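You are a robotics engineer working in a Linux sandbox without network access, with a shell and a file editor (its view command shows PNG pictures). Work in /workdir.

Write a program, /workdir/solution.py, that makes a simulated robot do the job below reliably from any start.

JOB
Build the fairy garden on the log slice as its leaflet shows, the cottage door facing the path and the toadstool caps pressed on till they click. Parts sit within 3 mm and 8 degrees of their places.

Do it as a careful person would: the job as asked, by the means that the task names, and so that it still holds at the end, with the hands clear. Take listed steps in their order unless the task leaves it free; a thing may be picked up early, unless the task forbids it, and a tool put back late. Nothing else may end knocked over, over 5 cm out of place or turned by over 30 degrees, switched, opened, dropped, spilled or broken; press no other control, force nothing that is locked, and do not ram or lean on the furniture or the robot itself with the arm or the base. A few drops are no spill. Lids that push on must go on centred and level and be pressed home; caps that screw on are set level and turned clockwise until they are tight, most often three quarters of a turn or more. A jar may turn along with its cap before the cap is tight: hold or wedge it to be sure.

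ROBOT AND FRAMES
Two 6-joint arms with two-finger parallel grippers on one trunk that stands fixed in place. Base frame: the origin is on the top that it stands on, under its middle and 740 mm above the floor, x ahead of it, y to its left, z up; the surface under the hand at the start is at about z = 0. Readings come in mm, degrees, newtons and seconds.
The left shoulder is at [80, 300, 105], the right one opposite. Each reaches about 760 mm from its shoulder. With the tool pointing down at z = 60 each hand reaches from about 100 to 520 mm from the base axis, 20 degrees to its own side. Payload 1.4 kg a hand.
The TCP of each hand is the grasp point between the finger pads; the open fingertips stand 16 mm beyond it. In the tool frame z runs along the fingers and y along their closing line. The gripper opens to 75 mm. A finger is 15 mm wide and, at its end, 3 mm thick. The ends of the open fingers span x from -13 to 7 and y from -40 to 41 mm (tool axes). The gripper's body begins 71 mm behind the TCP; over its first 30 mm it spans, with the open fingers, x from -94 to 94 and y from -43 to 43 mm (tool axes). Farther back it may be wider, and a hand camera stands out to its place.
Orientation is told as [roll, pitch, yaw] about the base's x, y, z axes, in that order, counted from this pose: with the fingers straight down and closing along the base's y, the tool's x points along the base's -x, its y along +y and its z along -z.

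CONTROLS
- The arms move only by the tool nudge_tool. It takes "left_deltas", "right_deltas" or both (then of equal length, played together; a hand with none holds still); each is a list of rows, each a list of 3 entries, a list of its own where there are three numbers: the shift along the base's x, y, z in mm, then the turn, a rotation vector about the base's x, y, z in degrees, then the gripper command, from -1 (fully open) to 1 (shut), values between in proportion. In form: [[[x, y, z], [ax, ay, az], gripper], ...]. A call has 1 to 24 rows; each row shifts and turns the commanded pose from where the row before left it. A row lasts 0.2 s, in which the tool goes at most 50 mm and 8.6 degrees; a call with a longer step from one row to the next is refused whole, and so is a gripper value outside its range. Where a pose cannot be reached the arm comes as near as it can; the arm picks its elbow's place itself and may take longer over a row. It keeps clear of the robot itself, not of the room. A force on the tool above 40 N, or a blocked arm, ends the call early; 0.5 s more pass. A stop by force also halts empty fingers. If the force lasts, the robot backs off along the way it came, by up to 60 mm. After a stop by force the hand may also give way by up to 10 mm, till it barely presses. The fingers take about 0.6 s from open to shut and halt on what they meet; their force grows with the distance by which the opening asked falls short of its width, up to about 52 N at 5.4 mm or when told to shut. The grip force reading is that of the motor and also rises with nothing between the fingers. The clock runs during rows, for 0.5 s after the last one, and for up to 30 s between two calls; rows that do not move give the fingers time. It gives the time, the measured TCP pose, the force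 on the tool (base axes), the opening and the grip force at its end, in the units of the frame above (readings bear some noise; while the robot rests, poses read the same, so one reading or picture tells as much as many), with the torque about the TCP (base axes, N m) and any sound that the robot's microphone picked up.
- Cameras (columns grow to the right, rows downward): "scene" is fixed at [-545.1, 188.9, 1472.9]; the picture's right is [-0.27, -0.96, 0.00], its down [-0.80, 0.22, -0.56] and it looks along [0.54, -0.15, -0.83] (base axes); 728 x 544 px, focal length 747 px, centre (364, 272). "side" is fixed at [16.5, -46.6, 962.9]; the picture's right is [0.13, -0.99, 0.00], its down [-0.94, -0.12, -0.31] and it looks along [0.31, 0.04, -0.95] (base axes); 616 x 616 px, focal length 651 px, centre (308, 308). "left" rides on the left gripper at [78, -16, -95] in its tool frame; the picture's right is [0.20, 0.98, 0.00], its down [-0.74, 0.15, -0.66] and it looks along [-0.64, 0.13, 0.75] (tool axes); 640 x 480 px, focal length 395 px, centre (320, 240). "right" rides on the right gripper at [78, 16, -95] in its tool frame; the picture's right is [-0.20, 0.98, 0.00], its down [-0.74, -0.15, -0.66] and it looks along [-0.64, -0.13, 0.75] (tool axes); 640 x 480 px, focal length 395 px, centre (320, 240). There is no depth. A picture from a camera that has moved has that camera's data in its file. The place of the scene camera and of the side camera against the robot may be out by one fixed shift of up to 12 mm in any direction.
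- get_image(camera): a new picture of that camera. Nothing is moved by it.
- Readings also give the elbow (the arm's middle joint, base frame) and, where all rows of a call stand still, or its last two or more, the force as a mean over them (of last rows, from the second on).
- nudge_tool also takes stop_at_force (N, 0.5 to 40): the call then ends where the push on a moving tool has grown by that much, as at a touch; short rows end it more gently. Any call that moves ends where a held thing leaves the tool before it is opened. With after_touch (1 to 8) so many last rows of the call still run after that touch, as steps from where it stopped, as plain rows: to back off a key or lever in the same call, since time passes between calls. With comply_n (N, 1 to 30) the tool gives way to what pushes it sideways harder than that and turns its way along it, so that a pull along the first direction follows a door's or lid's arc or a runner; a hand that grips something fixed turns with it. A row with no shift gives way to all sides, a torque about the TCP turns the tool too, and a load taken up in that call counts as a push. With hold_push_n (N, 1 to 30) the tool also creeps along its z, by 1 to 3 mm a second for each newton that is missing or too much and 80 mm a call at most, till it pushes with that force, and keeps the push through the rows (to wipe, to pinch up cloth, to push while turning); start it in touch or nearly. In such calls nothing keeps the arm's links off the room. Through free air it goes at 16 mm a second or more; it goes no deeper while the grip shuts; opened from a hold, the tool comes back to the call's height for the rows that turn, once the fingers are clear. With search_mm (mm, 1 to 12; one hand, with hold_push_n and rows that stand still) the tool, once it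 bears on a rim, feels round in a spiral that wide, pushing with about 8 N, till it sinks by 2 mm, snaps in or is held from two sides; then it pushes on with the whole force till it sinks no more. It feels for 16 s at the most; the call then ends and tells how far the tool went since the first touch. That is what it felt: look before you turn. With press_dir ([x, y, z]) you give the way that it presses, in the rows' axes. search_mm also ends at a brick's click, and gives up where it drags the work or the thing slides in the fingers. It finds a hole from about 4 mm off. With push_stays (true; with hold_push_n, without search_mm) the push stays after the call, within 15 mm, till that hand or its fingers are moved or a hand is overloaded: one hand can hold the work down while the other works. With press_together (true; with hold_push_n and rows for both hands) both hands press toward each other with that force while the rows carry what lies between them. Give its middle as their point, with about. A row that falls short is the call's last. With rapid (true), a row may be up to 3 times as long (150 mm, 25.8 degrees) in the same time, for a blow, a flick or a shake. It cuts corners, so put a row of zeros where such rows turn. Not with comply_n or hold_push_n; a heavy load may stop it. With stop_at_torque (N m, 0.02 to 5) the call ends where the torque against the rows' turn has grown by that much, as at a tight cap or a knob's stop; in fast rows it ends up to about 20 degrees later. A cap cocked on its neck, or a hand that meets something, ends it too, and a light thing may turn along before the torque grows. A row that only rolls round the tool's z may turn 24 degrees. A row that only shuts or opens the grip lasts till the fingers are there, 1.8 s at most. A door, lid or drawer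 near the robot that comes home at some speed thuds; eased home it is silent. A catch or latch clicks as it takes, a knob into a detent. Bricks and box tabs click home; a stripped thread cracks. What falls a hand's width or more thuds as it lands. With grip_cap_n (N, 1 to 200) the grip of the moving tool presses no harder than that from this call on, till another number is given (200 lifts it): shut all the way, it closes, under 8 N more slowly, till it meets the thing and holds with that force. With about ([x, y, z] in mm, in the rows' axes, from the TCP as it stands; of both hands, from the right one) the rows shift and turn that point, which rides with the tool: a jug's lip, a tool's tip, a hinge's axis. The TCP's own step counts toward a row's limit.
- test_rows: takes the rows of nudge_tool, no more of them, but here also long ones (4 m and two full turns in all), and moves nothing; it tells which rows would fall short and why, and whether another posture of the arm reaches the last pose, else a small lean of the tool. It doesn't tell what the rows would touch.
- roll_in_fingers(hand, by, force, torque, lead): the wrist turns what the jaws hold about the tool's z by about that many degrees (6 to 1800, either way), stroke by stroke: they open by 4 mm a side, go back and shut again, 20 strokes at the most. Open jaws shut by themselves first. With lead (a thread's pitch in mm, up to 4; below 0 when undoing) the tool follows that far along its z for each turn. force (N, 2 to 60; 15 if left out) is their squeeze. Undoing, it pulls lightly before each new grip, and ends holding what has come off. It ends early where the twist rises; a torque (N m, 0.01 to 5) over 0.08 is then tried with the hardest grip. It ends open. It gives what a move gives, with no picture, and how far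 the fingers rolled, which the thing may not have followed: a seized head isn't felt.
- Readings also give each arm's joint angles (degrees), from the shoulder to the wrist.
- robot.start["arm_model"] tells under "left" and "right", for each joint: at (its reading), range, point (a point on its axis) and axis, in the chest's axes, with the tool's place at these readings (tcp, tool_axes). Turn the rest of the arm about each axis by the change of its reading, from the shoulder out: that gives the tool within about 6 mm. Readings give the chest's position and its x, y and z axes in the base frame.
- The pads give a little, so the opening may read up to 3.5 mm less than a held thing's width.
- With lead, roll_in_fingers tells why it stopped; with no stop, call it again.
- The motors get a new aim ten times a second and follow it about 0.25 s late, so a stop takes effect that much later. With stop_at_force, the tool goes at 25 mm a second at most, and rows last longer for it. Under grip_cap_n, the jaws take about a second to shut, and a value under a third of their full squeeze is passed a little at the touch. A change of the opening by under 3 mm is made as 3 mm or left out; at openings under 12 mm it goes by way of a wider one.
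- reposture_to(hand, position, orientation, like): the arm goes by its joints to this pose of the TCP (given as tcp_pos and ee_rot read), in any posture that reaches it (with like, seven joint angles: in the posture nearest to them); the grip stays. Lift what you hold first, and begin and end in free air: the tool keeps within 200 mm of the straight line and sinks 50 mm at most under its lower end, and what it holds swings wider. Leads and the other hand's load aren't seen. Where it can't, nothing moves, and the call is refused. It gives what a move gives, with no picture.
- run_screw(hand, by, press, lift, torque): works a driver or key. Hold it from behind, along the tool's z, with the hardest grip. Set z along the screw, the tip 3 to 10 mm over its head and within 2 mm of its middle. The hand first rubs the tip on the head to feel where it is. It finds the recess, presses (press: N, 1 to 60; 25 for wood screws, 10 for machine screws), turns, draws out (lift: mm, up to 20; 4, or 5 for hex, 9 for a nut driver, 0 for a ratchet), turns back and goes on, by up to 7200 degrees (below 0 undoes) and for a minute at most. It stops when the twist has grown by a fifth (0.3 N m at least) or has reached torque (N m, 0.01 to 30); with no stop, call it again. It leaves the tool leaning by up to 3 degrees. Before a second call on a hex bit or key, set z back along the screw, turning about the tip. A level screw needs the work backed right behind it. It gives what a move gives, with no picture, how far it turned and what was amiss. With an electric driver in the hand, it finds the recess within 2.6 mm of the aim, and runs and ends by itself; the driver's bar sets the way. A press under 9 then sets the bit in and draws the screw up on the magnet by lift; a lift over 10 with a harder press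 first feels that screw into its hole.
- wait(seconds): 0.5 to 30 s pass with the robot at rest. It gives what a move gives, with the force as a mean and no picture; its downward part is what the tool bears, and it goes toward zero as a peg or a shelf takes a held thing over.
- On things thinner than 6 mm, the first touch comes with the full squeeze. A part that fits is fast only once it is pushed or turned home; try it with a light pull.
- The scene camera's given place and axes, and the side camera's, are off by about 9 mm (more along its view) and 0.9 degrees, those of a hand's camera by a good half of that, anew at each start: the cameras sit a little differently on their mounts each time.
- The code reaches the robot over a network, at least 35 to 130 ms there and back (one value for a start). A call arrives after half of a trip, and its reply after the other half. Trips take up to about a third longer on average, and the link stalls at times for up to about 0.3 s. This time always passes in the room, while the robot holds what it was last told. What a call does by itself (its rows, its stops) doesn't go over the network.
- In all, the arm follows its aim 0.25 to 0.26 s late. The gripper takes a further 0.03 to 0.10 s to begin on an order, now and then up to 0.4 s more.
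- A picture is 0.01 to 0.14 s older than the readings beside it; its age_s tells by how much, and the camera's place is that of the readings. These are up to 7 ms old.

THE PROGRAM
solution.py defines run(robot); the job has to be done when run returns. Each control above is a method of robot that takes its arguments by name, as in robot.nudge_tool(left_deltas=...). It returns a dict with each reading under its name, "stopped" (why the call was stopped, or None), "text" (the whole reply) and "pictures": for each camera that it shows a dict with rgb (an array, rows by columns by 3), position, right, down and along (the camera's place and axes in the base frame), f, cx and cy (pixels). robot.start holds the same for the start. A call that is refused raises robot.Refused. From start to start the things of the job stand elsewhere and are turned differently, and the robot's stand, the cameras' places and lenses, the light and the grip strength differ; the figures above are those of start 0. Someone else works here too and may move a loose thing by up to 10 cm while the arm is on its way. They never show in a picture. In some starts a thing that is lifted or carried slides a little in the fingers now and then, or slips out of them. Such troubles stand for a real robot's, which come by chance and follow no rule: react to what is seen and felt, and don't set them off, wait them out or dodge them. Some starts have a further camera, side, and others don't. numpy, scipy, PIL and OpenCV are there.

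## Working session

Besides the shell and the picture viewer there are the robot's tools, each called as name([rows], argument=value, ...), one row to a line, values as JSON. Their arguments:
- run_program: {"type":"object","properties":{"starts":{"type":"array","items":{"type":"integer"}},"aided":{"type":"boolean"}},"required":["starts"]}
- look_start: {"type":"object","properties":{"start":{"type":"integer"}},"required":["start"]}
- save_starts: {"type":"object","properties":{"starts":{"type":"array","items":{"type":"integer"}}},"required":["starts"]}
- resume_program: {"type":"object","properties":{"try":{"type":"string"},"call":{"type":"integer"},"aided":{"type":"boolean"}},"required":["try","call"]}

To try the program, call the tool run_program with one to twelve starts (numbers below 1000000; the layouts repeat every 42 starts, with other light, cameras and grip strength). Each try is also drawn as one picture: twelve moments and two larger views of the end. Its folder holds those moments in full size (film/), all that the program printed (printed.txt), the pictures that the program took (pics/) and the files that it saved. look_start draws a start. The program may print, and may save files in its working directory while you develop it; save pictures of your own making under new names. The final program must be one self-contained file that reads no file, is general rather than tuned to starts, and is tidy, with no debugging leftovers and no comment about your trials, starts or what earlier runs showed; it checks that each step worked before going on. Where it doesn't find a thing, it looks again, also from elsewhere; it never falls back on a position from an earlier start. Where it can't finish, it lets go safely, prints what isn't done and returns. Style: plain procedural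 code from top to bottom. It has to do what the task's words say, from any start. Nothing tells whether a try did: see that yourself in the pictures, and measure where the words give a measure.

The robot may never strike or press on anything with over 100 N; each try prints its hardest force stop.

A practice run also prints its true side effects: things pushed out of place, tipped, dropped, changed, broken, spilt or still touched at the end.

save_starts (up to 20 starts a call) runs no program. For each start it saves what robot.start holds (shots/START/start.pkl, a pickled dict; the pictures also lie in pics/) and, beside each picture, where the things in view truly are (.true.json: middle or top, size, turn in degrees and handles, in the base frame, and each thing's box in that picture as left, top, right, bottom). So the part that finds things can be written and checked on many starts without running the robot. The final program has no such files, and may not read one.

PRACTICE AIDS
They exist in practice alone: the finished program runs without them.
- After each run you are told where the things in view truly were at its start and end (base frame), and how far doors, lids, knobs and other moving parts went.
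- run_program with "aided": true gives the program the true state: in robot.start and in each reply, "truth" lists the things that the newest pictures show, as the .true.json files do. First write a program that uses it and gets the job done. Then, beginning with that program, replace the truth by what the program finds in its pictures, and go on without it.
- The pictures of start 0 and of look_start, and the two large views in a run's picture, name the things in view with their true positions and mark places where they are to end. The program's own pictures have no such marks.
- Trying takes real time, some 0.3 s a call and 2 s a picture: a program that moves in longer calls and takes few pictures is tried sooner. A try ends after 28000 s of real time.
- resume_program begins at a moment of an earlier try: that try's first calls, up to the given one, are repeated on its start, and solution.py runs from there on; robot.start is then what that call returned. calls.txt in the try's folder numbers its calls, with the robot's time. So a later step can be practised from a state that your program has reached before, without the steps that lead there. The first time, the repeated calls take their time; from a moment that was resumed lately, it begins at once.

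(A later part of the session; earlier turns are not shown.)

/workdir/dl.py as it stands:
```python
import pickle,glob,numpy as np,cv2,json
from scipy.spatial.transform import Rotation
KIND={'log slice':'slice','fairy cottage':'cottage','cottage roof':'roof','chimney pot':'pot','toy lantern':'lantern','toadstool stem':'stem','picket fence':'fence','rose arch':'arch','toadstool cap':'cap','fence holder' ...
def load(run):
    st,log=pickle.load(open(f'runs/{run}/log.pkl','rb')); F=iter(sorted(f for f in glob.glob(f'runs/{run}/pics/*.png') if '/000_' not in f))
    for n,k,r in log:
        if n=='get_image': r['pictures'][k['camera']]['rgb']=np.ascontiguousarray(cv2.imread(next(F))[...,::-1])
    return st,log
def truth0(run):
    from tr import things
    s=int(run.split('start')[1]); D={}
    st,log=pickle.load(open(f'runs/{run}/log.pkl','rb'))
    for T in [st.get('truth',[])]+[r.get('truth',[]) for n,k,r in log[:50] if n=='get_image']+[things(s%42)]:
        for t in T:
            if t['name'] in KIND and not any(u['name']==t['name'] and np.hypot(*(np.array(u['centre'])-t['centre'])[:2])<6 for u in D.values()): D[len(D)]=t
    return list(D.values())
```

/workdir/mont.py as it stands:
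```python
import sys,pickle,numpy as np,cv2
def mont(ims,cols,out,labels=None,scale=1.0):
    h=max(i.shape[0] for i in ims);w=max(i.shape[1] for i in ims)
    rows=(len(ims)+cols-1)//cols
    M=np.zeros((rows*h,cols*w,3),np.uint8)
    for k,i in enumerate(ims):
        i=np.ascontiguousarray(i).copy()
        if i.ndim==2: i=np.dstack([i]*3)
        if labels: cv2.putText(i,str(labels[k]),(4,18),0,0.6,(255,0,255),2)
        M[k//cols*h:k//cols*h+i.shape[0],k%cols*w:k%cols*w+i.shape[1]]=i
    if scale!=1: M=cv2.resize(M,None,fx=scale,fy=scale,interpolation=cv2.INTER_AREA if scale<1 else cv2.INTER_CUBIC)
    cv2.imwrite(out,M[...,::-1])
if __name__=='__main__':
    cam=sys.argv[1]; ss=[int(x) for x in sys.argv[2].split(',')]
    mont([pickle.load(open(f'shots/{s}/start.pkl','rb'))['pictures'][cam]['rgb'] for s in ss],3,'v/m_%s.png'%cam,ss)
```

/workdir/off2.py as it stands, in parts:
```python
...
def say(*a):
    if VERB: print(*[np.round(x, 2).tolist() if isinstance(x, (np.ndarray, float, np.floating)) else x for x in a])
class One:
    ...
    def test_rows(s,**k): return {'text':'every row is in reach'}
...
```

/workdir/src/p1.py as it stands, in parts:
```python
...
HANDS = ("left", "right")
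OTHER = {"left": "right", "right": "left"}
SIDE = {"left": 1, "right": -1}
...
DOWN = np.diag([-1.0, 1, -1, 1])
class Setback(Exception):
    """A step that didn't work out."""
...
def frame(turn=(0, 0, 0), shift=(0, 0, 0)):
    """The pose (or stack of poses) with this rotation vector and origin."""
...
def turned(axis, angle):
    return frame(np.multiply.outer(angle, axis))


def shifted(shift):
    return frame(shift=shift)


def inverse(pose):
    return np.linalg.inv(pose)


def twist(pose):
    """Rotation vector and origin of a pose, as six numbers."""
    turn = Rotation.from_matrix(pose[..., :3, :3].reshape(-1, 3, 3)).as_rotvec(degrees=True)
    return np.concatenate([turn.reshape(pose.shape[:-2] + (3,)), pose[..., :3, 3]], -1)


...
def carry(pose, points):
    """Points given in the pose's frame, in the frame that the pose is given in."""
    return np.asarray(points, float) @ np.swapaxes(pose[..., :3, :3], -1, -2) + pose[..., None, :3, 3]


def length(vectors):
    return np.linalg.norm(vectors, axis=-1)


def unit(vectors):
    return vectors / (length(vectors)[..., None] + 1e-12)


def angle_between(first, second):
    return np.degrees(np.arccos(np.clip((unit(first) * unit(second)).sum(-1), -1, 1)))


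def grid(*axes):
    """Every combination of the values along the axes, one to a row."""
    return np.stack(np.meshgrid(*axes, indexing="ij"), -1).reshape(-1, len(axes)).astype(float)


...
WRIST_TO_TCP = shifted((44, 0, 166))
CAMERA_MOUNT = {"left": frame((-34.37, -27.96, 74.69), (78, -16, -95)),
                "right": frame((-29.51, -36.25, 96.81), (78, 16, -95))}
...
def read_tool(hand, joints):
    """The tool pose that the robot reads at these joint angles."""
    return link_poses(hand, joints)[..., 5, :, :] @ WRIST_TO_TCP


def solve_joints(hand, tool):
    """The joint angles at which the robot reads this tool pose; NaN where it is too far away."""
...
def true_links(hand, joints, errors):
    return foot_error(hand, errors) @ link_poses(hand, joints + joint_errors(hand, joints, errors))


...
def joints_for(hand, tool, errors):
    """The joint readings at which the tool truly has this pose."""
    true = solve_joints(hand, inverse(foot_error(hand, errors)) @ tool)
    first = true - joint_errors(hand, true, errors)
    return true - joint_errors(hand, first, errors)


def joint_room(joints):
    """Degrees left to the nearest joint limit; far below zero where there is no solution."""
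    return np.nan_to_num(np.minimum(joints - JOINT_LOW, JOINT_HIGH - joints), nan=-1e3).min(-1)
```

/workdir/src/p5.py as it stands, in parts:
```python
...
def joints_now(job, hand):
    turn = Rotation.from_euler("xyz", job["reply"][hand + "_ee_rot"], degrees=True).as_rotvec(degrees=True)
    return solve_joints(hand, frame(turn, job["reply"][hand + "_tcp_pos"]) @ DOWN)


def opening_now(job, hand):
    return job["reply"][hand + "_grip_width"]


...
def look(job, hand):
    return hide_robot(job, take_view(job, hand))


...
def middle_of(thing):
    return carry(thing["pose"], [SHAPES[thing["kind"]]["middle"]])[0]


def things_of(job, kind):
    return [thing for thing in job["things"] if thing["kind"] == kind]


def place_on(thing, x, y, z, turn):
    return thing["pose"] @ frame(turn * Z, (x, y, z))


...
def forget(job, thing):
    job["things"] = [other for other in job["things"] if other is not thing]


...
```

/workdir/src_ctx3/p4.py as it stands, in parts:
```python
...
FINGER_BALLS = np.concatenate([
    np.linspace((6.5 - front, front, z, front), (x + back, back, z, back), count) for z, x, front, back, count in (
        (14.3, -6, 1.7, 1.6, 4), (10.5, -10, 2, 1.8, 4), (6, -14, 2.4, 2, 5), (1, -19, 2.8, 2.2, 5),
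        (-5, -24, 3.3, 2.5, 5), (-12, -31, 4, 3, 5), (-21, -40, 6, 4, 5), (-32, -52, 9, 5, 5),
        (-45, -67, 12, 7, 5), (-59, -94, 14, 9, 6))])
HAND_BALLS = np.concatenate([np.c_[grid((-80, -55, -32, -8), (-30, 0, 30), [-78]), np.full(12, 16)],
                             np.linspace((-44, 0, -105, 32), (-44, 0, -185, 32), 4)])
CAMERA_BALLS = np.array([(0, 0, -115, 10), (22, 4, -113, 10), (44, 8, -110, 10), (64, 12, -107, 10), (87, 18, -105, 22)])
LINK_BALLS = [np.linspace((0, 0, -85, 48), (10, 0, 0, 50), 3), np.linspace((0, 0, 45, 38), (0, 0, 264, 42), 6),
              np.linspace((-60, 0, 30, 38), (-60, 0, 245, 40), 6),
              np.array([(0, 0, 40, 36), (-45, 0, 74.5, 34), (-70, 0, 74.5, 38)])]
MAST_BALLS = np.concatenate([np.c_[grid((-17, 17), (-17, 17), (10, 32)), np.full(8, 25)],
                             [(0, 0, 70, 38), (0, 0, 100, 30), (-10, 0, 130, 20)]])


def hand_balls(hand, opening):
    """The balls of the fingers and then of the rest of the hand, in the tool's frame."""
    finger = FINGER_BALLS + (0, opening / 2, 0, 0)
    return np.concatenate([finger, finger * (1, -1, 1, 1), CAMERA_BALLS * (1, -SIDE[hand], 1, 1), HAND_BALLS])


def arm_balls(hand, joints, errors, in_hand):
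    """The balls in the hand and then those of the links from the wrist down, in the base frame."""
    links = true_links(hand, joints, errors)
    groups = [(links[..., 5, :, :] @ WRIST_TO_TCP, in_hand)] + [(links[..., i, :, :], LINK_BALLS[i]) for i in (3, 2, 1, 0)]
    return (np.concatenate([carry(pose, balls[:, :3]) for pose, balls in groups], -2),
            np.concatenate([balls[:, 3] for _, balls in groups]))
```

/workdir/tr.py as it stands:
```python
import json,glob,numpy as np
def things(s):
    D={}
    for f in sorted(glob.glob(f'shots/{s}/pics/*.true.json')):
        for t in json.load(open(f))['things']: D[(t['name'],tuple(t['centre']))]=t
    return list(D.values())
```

View /workdir/v/a.png

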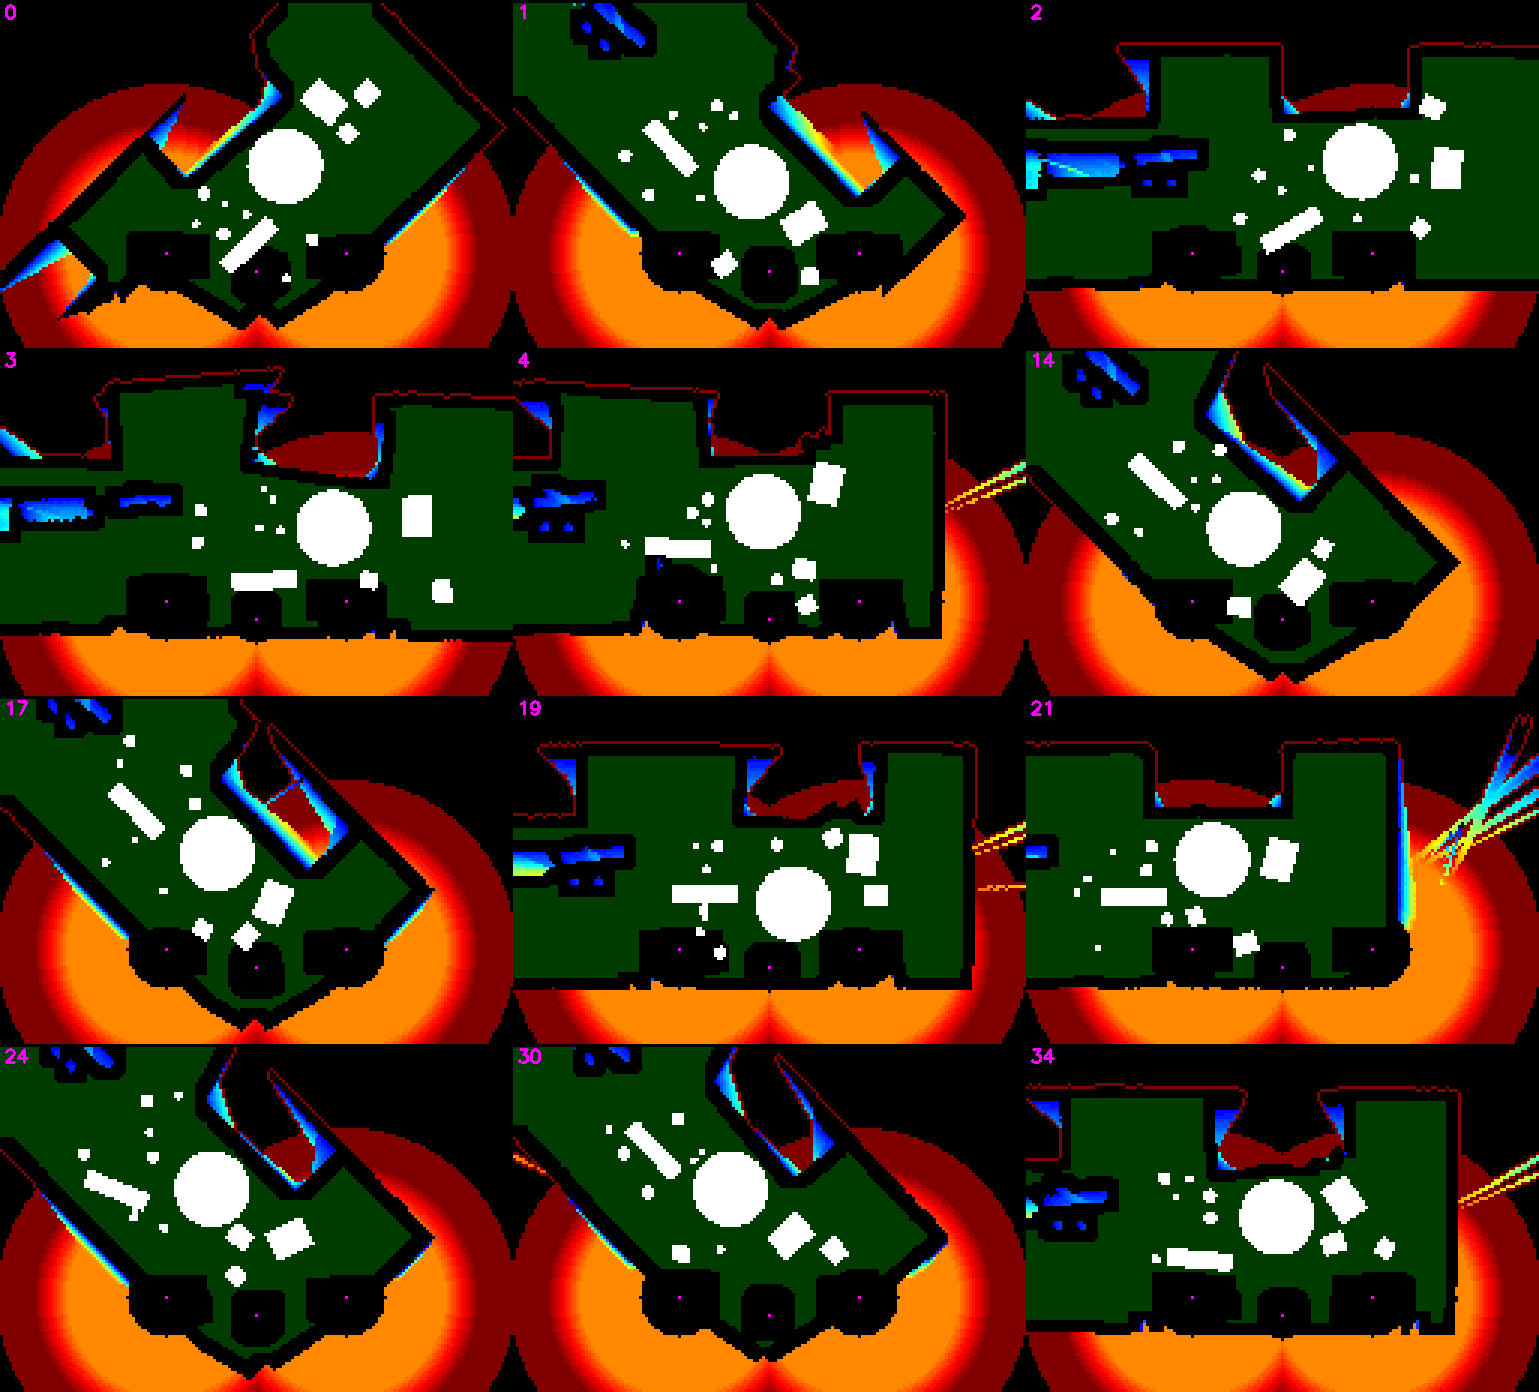

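```bash
cd /workdir; python - <<'E'
p='/workdir/src/p4.py'; s=open(p).read()
s=s[:s.index("CAMERA_BALLS =")]+'''CAMERA_BALLS = np.array([(0, 0, -115, 10), (22, 4, -113, 10), (44, 8, -110, 10), (64, 12, -107, 10),
                         (87, 18, -105, 22)])
LINK_BALLS = [np.linspace((0, 0, -85, 48), (10, 0, 0, 50), 3), np.linspace((0, 0, 45, 38), (0, 0, 264, 42), 6),
              np.linspace((-60, 0, 30, 38), (-60, 0, 245, 40), 6),
              np.array([(0, 0, 40, 36), (-45, 0, 74.5, 34), (-70, 0, 74.5, 38)])]
MAST_BALLS = np.concatenate([np.c_[grid((-17, 17), (-17, 17), (10, 32)), np.full(8, 25)], [(0, 0, 70, 38)],
                             np.linspace((0, 0, 100, 28), (-120, 0, 400, 28), 9)])


def hand_balls(hand, opening):
    """The balls of the fingers and then of the rest of the hand, in the tool's frame."""
    finger = FINGER_BALLS + (0, opening / 2, 0, 0)
    return np.concatenate([finger, finger * (1, -1, 1, 1), CAMERA_BALLS * (1, -SIDE[hand], 1, 1), HAND_BALLS])


def arm_balls(hand, joints, errors, in_hand):
    """Centres and radii of the balls in the hand and then of the links from the wrist down, in the base frame."""
    links = true_links(hand, joints, errors)
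    groups = [(links[..., 5, :, :] @ WRIST_TO_TCP, in_hand)]
    groups += [(links[..., index, :, :], LINK_BALLS[index]) for index in (3, 2, 1, 0)]
    return (np.concatenate([carry(pose, balls[:, :3]) for pose, balls in groups], -2),
            np.concatenate([balls[:, 3] for _, balls in groups]))
'''
open(p,'w').write(s)
E
cat > src/p6.py <<'E'


# ---------------------------------------------------------------- moving

PARK = np.array([-20, -35, 95, 80, 90, 0.0])
JOINT_LEVERS = np.array([7, 7, 6, 4.5, 3.5, 2])
SPHERE = np.unique(unit(grid(*[(-3, -1, 1, 3)] * 3)).round(6), axis=0)


def nudge(job, hand, steps):
    """Plays steps of the tool, each a turn and a shift in the base's axes, and gives the reply's text."""
    grip = float(np.clip(1 - job["asked opening"][hand] / 37.5, -1, 1))
    rows = [[step[3:].tolist(), step[:3].tolist(), grip] for step in np.asarray(steps, float)]
    try:
        reply = job["reply"] = job["robot"].nudge_tool(**{hand + "_deltas": rows})
    except job["robot"].Refused as refusal:
        raise Setback(f"a move was refused: {refusal}")
    if reply["stopped"] or any("out of reach" in key for key in reply):
        raise Setback(f"a move of the {hand} hand ended early: {reply['stopped'] or 'out of reach'}")
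    return reply["text"]


def set_opening(job, hand, opening):
    job["asked opening"][hand] = opening
    nudge(job, hand, np.zeros((4, 6)))


def steps_through(hand, joints):
    tools = read_tool(hand, joints)
    return np.c_[twist(tools[1:] @ inverse(tools[:-1]))[:, :3], np.diff(tools[:, :3, 3], axis=0)]


def glide(job, hand, goal, stride=45):
    """Moves along a straight line of the joints, easing in and out, by at most stride mm to a row."""
    start = joints_now(job, hand)
    if joint_room(goal) < 0:
        raise Setback(f"a pose is out of the {hand} arm's reach")
    steps = steps_through(hand, np.linspace(start, goal, 31))
    rows = 48 * max(length(steps[:, :3]).max() / 8.2, length(steps[:, 3:]).max() / stride)
    legs = int(rows / 22) + 1
    shares = (1 - np.cos(np.linspace(0, np.pi, int(rows / legs) + 3))) / 2
    for leg in range(legs):
        nudge(job, hand, steps_through(hand, start + np.outer((leg + shares) / legs, goal - start)))


def move_tool(job, hand, tool, stride=12):
    glide(job, hand, joints_for(hand, tool, job["errors"][hand]), stride)


def obstacles_for(job, hand, but=None):
    """A tree of points on everything that the arm has to keep clear of, with the other arm parked."""
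    other = OTHER[hand]
    centres, radii = arm_balls(other, PARK, job["errors"][other], hand_balls(other, 75)[::2])
    balls = np.concatenate([np.c_[centres, radii], MAST_BALLS])
    shells = (balls[:, None, :3] + balls[:, None, 3:] * SPHERE).reshape(-1, 3)
    skins = [carry(thing["pose"], SHAPES[thing["kind"]]["skin"]) for thing in job["things"] if thing is not but]
    return cKDTree(np.concatenate([shells, job["clutter"], *skins]), balanced_tree=False)


def gaps_of(job, hand, joints, in_hand, obstacles):
    """The arm's balls, and how far each stays from the table, the obstacles and the lower arm, up to 45 mm."""
    centres, radii = arm_balls(hand, joints, job["errors"][hand], in_hand)
    gaps = np.minimum(centres[..., 2] + 2 - radii, 45)
    for chosen in (radii < 15, radii >= 15):
        distances = obstacles.query(centres[..., chosen, :], distance_upper_bound=45 + radii[chosen].max())[0]
        gaps[..., chosen] = np.minimum(gaps[..., chosen], distances - radii[chosen])
    count = len(in_hand)
    own = length(centres[..., :count, None, :] - centres[..., None, -9:, :]) - radii[-9:]
    gaps[..., :count] = np.minimum(gaps[..., :count], own.min(-1) - radii[:count])
    return centres[..., :-3, :], radii[:-3], gaps[..., :-3]


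def balls_in_hand(job, hand):
    """The balls of the hand as it is now, with those of its load."""
    balls = hand_balls(hand, opening_now(job, hand))
    if job["load"] and job["load"]["hand"] == hand:
        skin = SHAPES[job["load"]["kind"]]["skin"]
        points = carry(job["load"]["pose"], skin[::len(skin) // 40])
        balls = np.concatenate([balls, np.c_[points, np.full(len(points), 4)]])
    return balls


def robot_allows(job, hand, path):
    """Asks the robot whether it can follow this path of the joints without meeting itself."""
    count = 24 // (len(path) - 1)
    joints = [path[:1]] + [np.linspace(first, second, count + 1)[1:] for first, second in zip(path, path[1:])]
    rows = [[step[3:].tolist(), step[:3].tolist(), -1] for step in steps_through(hand, np.concatenate(joints))]
    try:
        text = job["robot"].test_rows(**{hand + "_deltas": rows})["text"]
    except job["robot"].Refused:
        return False
    if "fall short" in text: say("veto", hand, path, text)
    return "fall short" not in text


def way_points(job, hand, ends):
    """Postures that a path may pass through: the two ends, raised and folded versions of them, and mixtures."""
    raised = solve_joints(hand, shifted(np.outer((25, 55, 100), Z))[:, None] @ read_tool(hand, ends)).reshape(-1, 6)
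    folded = np.where([0, 1, 1, 1, 1, 0], PARK, ends)
    stops = np.concatenate([ends, raised, np.linspace(ends, folded, 5)[1:].reshape(-1, 6)])
    stops = stops[np.append([True, True], joint_room(stops[2:]) > 3)]
    pairs = stops[job["random"].integers(len(stops), size=(2, 60))]
    mixed = pairs[0] + job["random"].random((60, 6)) * (pairs[1] - pairs[0]) + job["random"].normal(0, 6, (60, 6))
    return np.concatenate([stops, mixed[joint_room(mixed) > 3]])


def find_path(job, hand, goal):
    """The shortest path through way points that keeps 20 mm clear, or at least gains room from its ends on."""
    obstacles, in_hand = obstacles_for(job, hand), balls_in_hand(job, hand)
    stops = way_points(job, hand, np.array([joints_now(job, hand), goal]))
    end_centres, _, end_gaps = gaps_of(job, hand, stops[:2], in_hand, obstacles)

    def free(joints):
        centres, _, gaps = gaps_of(job, hand, joints, in_hand, obstacles)
        needed = np.minimum((end_gaps[:, None] - 2 + 0.15 * length(centres - end_centres[:, None])).min(0), 20)
        return (gaps > needed).all(1)

    stops = stops[free(stops)]
    spans = length((stops[:, None] - stops) * JOINT_LEVERS)
    costs, cleared = spans + 250, set()
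    for _ in range(200):
        before = dijkstra(costs, indices=0, return_predecessors=True)[1]
        route = [1]
        while route[0] > 0:
            route.insert(0, before[route[0]])
        if route[0] < 0:
            break
        for count, leg in enumerate(zip(route, route[1:]), 2):
            line = np.linspace(*stops[list(leg)], int(spans[leg] / 12) + 4)
            if leg not in cleared and not (free(line[2::4]).all() and free(line).all()
                                           and robot_allows(job, hand, stops[route[:count]])):
                costs[leg] = costs[leg[::-1]] = np.inf
                break
            cleared.add(leg)
        else:
            return stops[route[1:]]
    raise Setback(f"the {hand} arm found no free way")


def travel(job, hand, goal):
    """Takes an arm round all obstacles to a posture, after parking the other arm."""
    for arm, posture in ((OTHER[hand], PARK), (hand, goal)):
        if abs(joints_now(job, arm) - posture).max() > (8 if arm != hand else 0.5):
            path = find_path(job, arm, posture)
            say("travel", arm, path.round())
            for stop in path:
                glide(job, arm, stop)


def look_at(job, hands, point, distance, side=Z):
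    """Takes a view of a point from a new posture, at about this distance and from about this side."""
    angles = job["random"].uniform((-180, -40, -45), (180, 40, 45), (1500, 3)).T
    ranges = distance * job["random"].uniform(0.85, 1.25, 1500)
    spots = carry(CAMERA_MOUNT["left"], np.outer(ranges, (0, -0.28, 0.96))) * (1, 0, 1)
    tools = frame(np.outer(angles[0], Z), point) @ turned(X, angles[1]) @ turned(Y, angles[2]) @ DOWN @ shifted(-spots)
    options = []
    for hand in hands:
        joints = joints_for(hand, tools, job["errors"][hand])
        able = joint_room(joints) > 6
        joints, eyes = joints[able], (tools[able] @ CAMERA_MOUNT[hand])[:, :3, 3]
        earlier = np.array([PARK] + [view["joints"] for view in job["views"] if view["hand"] == hand])
        costs = angle_between(eyes - point, side) / 25 + length((joints - joints_now(job, hand)) * JOINT_LEVERS) / 500
        costs += 4 * np.exp(-length((joints[:, None] - earlier) * JOINT_LEVERS).min(1) / 200)
        order = np.argsort(costs)[:150]
        obstacles = obstacles_for(job, hand)
        gaps = gaps_of(job, hand, joints[order], balls_in_hand(job, hand), obstacles)[2].min(1)
        sight_lines = point + unit(eyes[order] - point) * np.linspace(60, 0.8 * distance, 8)[:, None, None]
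        costs[order] += 3 * (obstacles.query(sight_lines, distance_upper_bound=12)[0] < 12).any(0)
        options += [(costs[index], hand, joints[index]) for index in order[gaps > 28]]
    if not options:
        raise Setback("no camera can be brought near the place to look at")
    _, hand, joints = min(options, key=lambda option: option[0])
    travel(job, hand, joints)
    return look(job, hand)


# ---------------------------------------------------------------- choosing grasps

# The grips of each kind: height on its axis, turn of the closing line, width, and how far the fingertips go beyond.
GRIPS = {"cottage": [(49, turn, width, 12) for turn, width in ((0, 44), (90, 50), (180, 44), (270, 50))],
         "roof": [(23, 0, 54.6, 12), (12, 90, 66.8, 3)], "pot": [(28, 0, 16.5, 12)], "stem": [(30, 0, 16, 12)],
         "cap": [(6.5, 0, 32, 4.5)], "lantern": [(68, 0, 15.5, 12)],
         "fence": [(33, 90, 52, 12), (36, 0, 6.8, 12)], "arch": [(53, 90, 52, 12), (76, 0, 10, 7)]}
LEANS = sorted(np.arange(-64, 65, 4.0), key=lambda lean: abs(lean - 7))
FINGERTIP = 16
FINGER_ROOM = 14
HOVER = 42


def turns_of(kind, pose):
    """The poses in which a thing looks the same as in this one."""
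    return pose @ turned(Z, np.arange(0, 360, KINDS[kind][1]))


def best_tool(job, hand, tools, width, obstacles):
    """The cost and index of the best of these tool poses to come down on and to leave upward again."""
    joints = joints_for(hand, shifted(np.outer((0, 14, HOVER), Z))[:, None] @ tools, job["errors"][hand])
    room = joint_room(joints).min(0)
    able = np.flatnonzero((room > 3) & (abs(tools[:, 2, 1]) < 0.12) & (np.ptp(joints, axis=0).max(1) < 35))
    if not len(able):
        return np.inf, 0
    in_hand = hand_balls(hand, min(width + FINGER_ROOM, 75))
    centres, radii, gaps = gaps_of(job, hand, joints[:, able], in_hand, obstacles)
    ratios = (gaps / np.minimum(2.2 + 0.045 * length(centres - centres[..., :1, :]), 12)).min(0)
    costs = np.where(ratios.min(1) > 1, np.exp(2 - 2 * ratios) @ radii / 12, np.inf) + 2 * np.exp(-room[able] / 8)
    sight_lines = carry(tools[able], np.linspace((3, 0, 16), CAMERA_MOUNT[hand][:3, 3], 12))
    costs += 2 * (obstacles.query(sight_lines[:, 2:], distance_upper_bound=6)[0] < 6).any(1)
    for shunned in job["shunned"][hand]:
        costs += 2 * np.exp(-length(joints[0, able] - shunned) / 25)
    return costs.min(), able[costs.argmin()]


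def plan_grasp(job, thing, goal, hands=HANDS):
    """The cheapest grasp with which one hand can take a thing from where it is and bring it to the goal."""
    kind, best = thing["kind"], {"cost": np.inf}
    upright = thing["pose"][2, 2] > 0.9
    obstacles = {hand: obstacles_for(job, hand, thing) for hand in hands}
    for lean in LEANS[::1 + upright]:
        for hand in hands:
            for height, turn, width, deepest in GRIPS[kind]:
                for bite in [deepest] if upright else np.arange(deepest, -5, -2):
                    cost = ((lean - 7) / 25) ** 2 + (deepest - bite) / 10 + (width > 60)
                    if cost > best["cost"] - 0.2:
                        continue
                    hold = frame(turn * Z, height * Z) @ turned(Y, -lean) @ DOWN @ shifted((bite - FINGERTIP) * Z)
                    tools = turns_of(kind, thing["pose"]) @ hold
                    more, index = best_tool(job, hand, tools, width, obstacles[hand])
                    if cost + more < best["cost"]:
                        cost += more + best_tool(job, hand, turns_of(kind, goal) @ hold, width, obstacles[hand])[0]
                        if cost < best["cost"]:
                            best = {"cost": cost, "hand": hand, "hold": hold, "width": width, "tool": tools[index]}
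    return best
E
cat > mock.py <<'E'
from off2 import *
import off2
ORDER=('cottage','roof','pot','stem','cap','lantern','fence','arch')
for s in sys.argv[1:]:
    job=pickle.load(open(f'v/job{s}.pkl','rb')); job['robot']=One(); job['robot'].Refused=ValueError; job['shunned']={h:[] for h in HANDS}
    sl=things_of(job,'slice')[0]; out=[]; t0=time.time()
    for kind in ORDER:
        loose=things_of(job,kind)
        for seat in SEATS[kind]:
            goal=place_on(sl,*seat)
            if not loose: out.append(kind+' none'); continue
            P=[plan_grasp(job,t,goal) for t in loose]; i=int(np.argmax([p['cost'] if p['cost']<99 else -1 for p in P])); p=P[i]; t=loose.pop(i)
            out.append('%s %s'%(kind[:4],'%s%d:%.1f'%(p['hand'][0],round(np.degrees(np.arcsin(-inverse(p['hold'])[0,2]))),p['cost']) if p['cost']<99 else 'INF%s%s'%(middle_of(t)[:2].round(),goal[:2,3].round())))
            forget(job,t); job['things'].append({'kind':kind,'pose':goal})
    print(s,'%.0fs'%(time.time()-t0),' | '.join(out),flush=True)
E
python mock.py 0 1 2 3 4 14 > a.log 2>&1 & python mock.py 17 19 21 24 30 34 > b.log 2>&1; wait; cat a.log b.log | cut -c1-500
```

```text
0 8s cott r8:1.6 | roof r32:2.9 | pot r20:1.0 | stem r32:2.0 | stem l28:1.4 | stem r12:0.9 | cap INF[260. 171.][362.  -4.] | cap INF[ 107. -186.][309. -22.] | cap INF[126. 110.][ 436. -130.] | lant r16:0.7 | fenc r20:2.3 | fenc r20:0.9 | arch r36:2.3
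1 5s cott r8:5.0 | roof r28:1.3 | pot l20:1.0 | stem l32:2.0 | stem l20:0.8 | stem l12:0.8 | cap INF[256. 402.][389.  58.] | cap INF[386. 481.][366. 108.] | cap INF[551. 176.][272. -29.] | lant l16:0.8 | fenc l16:1.0 | fenc r12:0.7 | arch l20:1.0
2 8s cott r8:1.6 | roof r20:2.2 | pot r32:3.2 | stem r32:2.0 | stem r12:0.6 | stem r20:1.1 | cap INF[320.  79.][ 422. -186.] | cap INF[178. 141.][ 368. -174.] | cap INF[458. -21.][ 421. -332.] | lant r16:0.7 | fenc r16:1.0 | fenc r12:0.7 | arch r16:0.9
3 6s cott INF[ 131. -375.][ 357. -261.] | roof r8:1.6 | pot r20:0.9 | stem r32:2.0 | stem r12:0.6 | stem r20:1.1 | cap INF[363. 188.][ 371. -192.] | cap INF[257. 198.][ 318. -173.] | cap none | lant r16:0.7 | fenc r16:1.1 | fenc r12:0.8 | arch r8:1.2
4 6s cott INF[  47. -125.][410.  24.] | roof l24:1.5 | pot l24:1.3 | stem l28:2.0 | stem l12:0.7 | stem none | cap INF[401. 203.][412.  95.] | cap INF[131. -22.][357. 104.] | cap INF[355. 257.][417. -51.] | lant l20:1.1 | fenc r20:2.1 | fenc r16:0.9 | arch r20:1.1
14 4s cott r20:1.0 | roof l16:2.3 | pot l20:0.9 | stem l8:1.2 | stem l12:0.6 | stem l12:0.7 | cap INF[338. 569.][395. 133.] | cap INF[563. 209.][367. 181.] | cap INF[576. 346.][286.  35.] | lant l24:1.0 | fenc l16:1.8 | fenc l12:0.7 | arch l16:0.9
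17 4s cott l8:3.2 | roof l12:0.9 | pot l48:4.1 | stem l12:0.9 | stem l16:0.8 | stem l24:1.2 | cap INF[545. 205.][390.  38.] | cap INF[656. 233.][437.  68.] | cap INF[756. 422.][289. 144.] | lant l32:1.5 | fenc l20:2.0 | fenc l12:0.6 | arch l20:1.1
19 9s cott INF[ 432. -212.][236. -33.] | roof r8:1.3 | pot l20:1.1 | stem r40:2.7 | stem l12:0.6 | stem INF[184. 218.][305. -66.] | cap INF[ 50. 161.][176.   4.] | cap INF[409. -21.][140. -39.] | cap INF[406. 172.][305. -66.] | lant l20:1.2 | fenc r16:1.0 | fenc r12:0.7 | arch r28:3.3
21 6s cott INF[170. 290.][306. 236.] | roof l12:2.0 | pot l20:0.9 | stem l12:0.8 | stem l12:0.7 | stem l8:0.9 | cap INF[322. 453.][296. 166.] | cap INF[403. 438.][349. 151.] | cap INF[160. 381.][308. 312.] | lant l16:0.7 | fenc l20:2.5 | fenc l8:1.9 | arch r64:5.9
24 4s cott l24:1.6 | roof l20:2.1 | pot l-44:6.5 | stem l32:2.2 | stem l16:0.7 | stem INF[732. 261.][403.  57.] | cap INF[537. 576.][513. 154.] | cap INF[529. 343.][485. 202.] | cap INF[713. 365.][403.  57.] | lant l20:0.9 | fenc l20:1.1 | fenc l16:0.9 | arch l20:1.1
30 4s cott l20:3.5 | roof l24:2.4 | pot l24:1.2 | stem l40:2.5 | stem l20:0.8 | stem l12:1.0 | cap INF[409. 404.][513. 138.] | cap INF[540. 482.][484. 186.] | cap INF[656. 304.][405.  39.] | lant l32:1.7 | fenc l20:1.1 | fenc l16:0.9 | arch l20:0.9
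34 6s cott r20:1.5 | roof r24:1.3 | pot r28:1.6 | stem l32:2.0 | stem l12:0.7 | stem l20:1.1 | cap INF[400. 241.][392.  82.] | cap INF[322. 240.][340. 100.] | cap INF[458. 392.][372. -63.] | lant l28:2.6 | fenc r20:1.9 | fenc r12:0.8 | arch r24:1.3
```

```bash
cd /workdir; python - <<'E'
p='/workdir/src/p6.py'; s=open(p).read()
s=s.replace('''    centres, radii, gaps = gaps_of(job, hand, joints[:, able], in_hand, obstacles)
    ratios = (gaps / np.minimum(2.2 + 0.045 * length(centres - centres[..., :1, :]), 12)).min(0)
''','''    _, radii, gaps = gaps_of(job, hand, joints[:, able], in_hand, obstacles)
    margins = 2 + 0.045 * np.hypot(in_hand[:, 0], in_hand[:, 2] - FINGERTIP)
    ratios = gaps.min(0) / np.pad(margins, (0, len(radii) - len(margins)), constant_values=12)
''')
s=s[:s.index("def plan_grasp")]+'''def holds_for(kind, pose, lean):
    """The tool poses in a thing's frame at this lean, with their costs and widths; the fingertips stay off its bed."""
    bed = carry(pose, SHAPES[kind]["corners"])[:, 2].min()
    for height, turn, width, deepest in GRIPS[kind]:
        hold = frame(turn * Z, height * Z) @ turned(Y, -lean) @ DOWN
        tool = min(turns_of(kind, pose) @ hold, key=lambda tool: tool[2, 2])
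        if tool[2, 2] < -0.3:
            bite = min(deepest, (tool[2, 3] - bed - 0.8 - 7 * abs(tool[2, 0])) / -tool[2, 2])
            cost = ((lean - 7) / 25) ** 2 + (deepest - bite) / 8 + (width > 60)
            yield cost, hold @ shifted((bite - FINGERTIP) * Z), width


def plan_grasp(job, thing, goal=None, ceiling=np.inf):
    """The cheapest grasp with which one hand can take a thing from where it is, and bring it to the goal if any."""
    kind, best = thing["kind"], {"cost": ceiling}
    obstacles = {hand: obstacles_for(job, hand, thing) for hand in HANDS}
    for lean in LEANS:
        for base_cost, hold, width in holds_for(kind, thing["pose"], lean):
            for hand in HANDS:
                if base_cost < best["cost"] - 0.3:
                    tools = turns_of(kind, thing["pose"]) @ hold
                    cost, index = best_tool(job, hand, tools, width, obstacles[hand])
                    if goal is not None and base_cost + cost < best["cost"]:
                        cost += best_tool(job, hand, turns_of(kind, goal) @ hold, width, obstacles[hand])[0]
                    if base_cost + cost < best["cost"]:
                        best = {"cost": base_cost + cost, "hand": hand, "hold": hold, "width": width,
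                                "tool": tools[index], "lean": lean}
    return best
'''
s=s.replace("LEANS = sorted(np.arange(-64, 65, 4.0)","LEANS = sorted(np.arange(-66, 67, 3.0)")
open(p,'w').write(s)
E
cat > mock.py <<'E'
from off2 import *
import off2
ORDER=('cottage','roof','pot','stem','cap','lantern','fence','arch')
f=lambda p:'%s%d:%.1f'%(p['hand'][0],p['lean'],p['cost']) if p['cost']<99 else 'INF'
for s in sys.argv[1:]:
    job=pickle.load(open(f'v/job{s}.pkl','rb')); job['robot']=One(); job['robot'].Refused=ValueError; job['shunned']={h:[] for h in HANDS}
    sl=things_of(job,'slice')[0]; out=[]; t0=time.time()
    for kind in ORDER:
        loose=things_of(job,kind)
        for seat in SEATS[kind]:
            goal=place_on(sl,*seat)
            if not loose: continue
            P=[plan_grasp(job,t,goal) for t in loose]; i=int(np.argmax([p['cost'] if p['cost']<99 else -1 for p in P])); p=P[i]; t=loose.pop(i)
            if p['cost']>2.5: out.append('%s %s'%(kind[:4],f(p))+(' %s %s>%s %s'%(f(plan_grasp(job,t)),middle_of(t)[:2].round(),goal[:2,3].round(),f(plan_grasp(job,{'kind':kind,'pose':goal}))) if p['cost']>5 else ''))
            forget(job,t); job['things'].append({'kind':kind,'pose':goal})
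    print(s,'%.0fs'%(time.time()-t0),' | '.join(out),flush=True)
E
python mock.py 0 1 2 3 4 14 > a.log 2>&1 & python mock.py 17 19 21 24 30 34 > b.log 2>&1; wait; cat a.log b.log | cut -c1-700
```

```text
0 13s roof r30:2.6 | fenc r24:2.7
1 8s cott r-3:2.9
2 12s 
3 9s cott r-12:2.6
4 9s cott INF l21:0.7 [  47. -125.]>[410.  24.] l21:0.8
14 7s 
17 6s pot l48:4.0 | cap l33:6.2 l36:2.1 [656. 233.]>[390.  38.] l15:0.6 | cap INF INF [756. 422.]>[289. 144.] l15:0.5
19 10s cott r-24:3.5 | stem INF INF [184. 218.]>[305. -66.] r6:0.4
21 10s cott l-15:2.7 | arch r63:5.9 l18:0.6 [402.  -2.]>[446. 232.] r63:5.7
24 6s pot l-45:6.5 l-45:6.0 [339. 406.]>[458. 111.] l24:0.9 | stem l51:6.1 l51:5.5 [732. 261.]>[513. 154.] l30:1.6 | cap l45:5.5 l45:5.2 [713. 365.]>[513. 154.] l24:1.3
30 6s 
34 10s lant l27:2.6
```

```bash
cd /workdir; cat > t.py <<'E'
from tr import *
np.set_printoptions(suppress=True,linewidth=200,precision=0)
o=[]
for s in range(42):
    T=things(s); L=[t for t in T if t['name']=='fairy garden leaflet']; S=[t for t in T if t['name']=='log slice'][0]
    if not L: o.append(f'{s} none'); continue
    L=L[0]; a=np.radians(L['yaw']); d=np.array(S['centre'][:2])-L['centre'][:2]
    o.append('%d:%d,%d,y%d'%(s,d@[np.cos(a),np.sin(a)],d@[-np.sin(a),np.cos(a)],(S['yaw']-L['yaw']+180)%360-180))
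print(' '.join(o)); print(L)
E
python t.py; grep -n -i "leaflet" src_ctx3/*.py shp.py fitshape.py | cut -c1-300 | head
```

```text
0:68,-279,y-7 1:-70,-314,y-4 2 none 3 none 4 none 5 none 6 none 7 none 8 none 9 none 10 none 11 none 12 none 13 none 14 none 15 none 16 none 17 none 18 none 19 none 20 none 21:-21,-274,y178 22 none 23:-101,-352,y85 24 none 25:-8,-327,y-176 26 none 27 none 28 none 29:20,-305,y-180 30 none 31 none 32 none 33 none 34 none 35:68,-255,y6 36 none 37 none 38 none 39 none 40 none 41:-132,-300,y92
{'name': 'fairy garden leaflet', 'centre': [613.0, 30.0, 133.0], 'size': [420.0, 193.0, 265.0], 'yaw': -38.0, 'tilt': 0, 'foot_top_z': [0.0, 265.0], 'box': [201, 0, 483, 220]}
```

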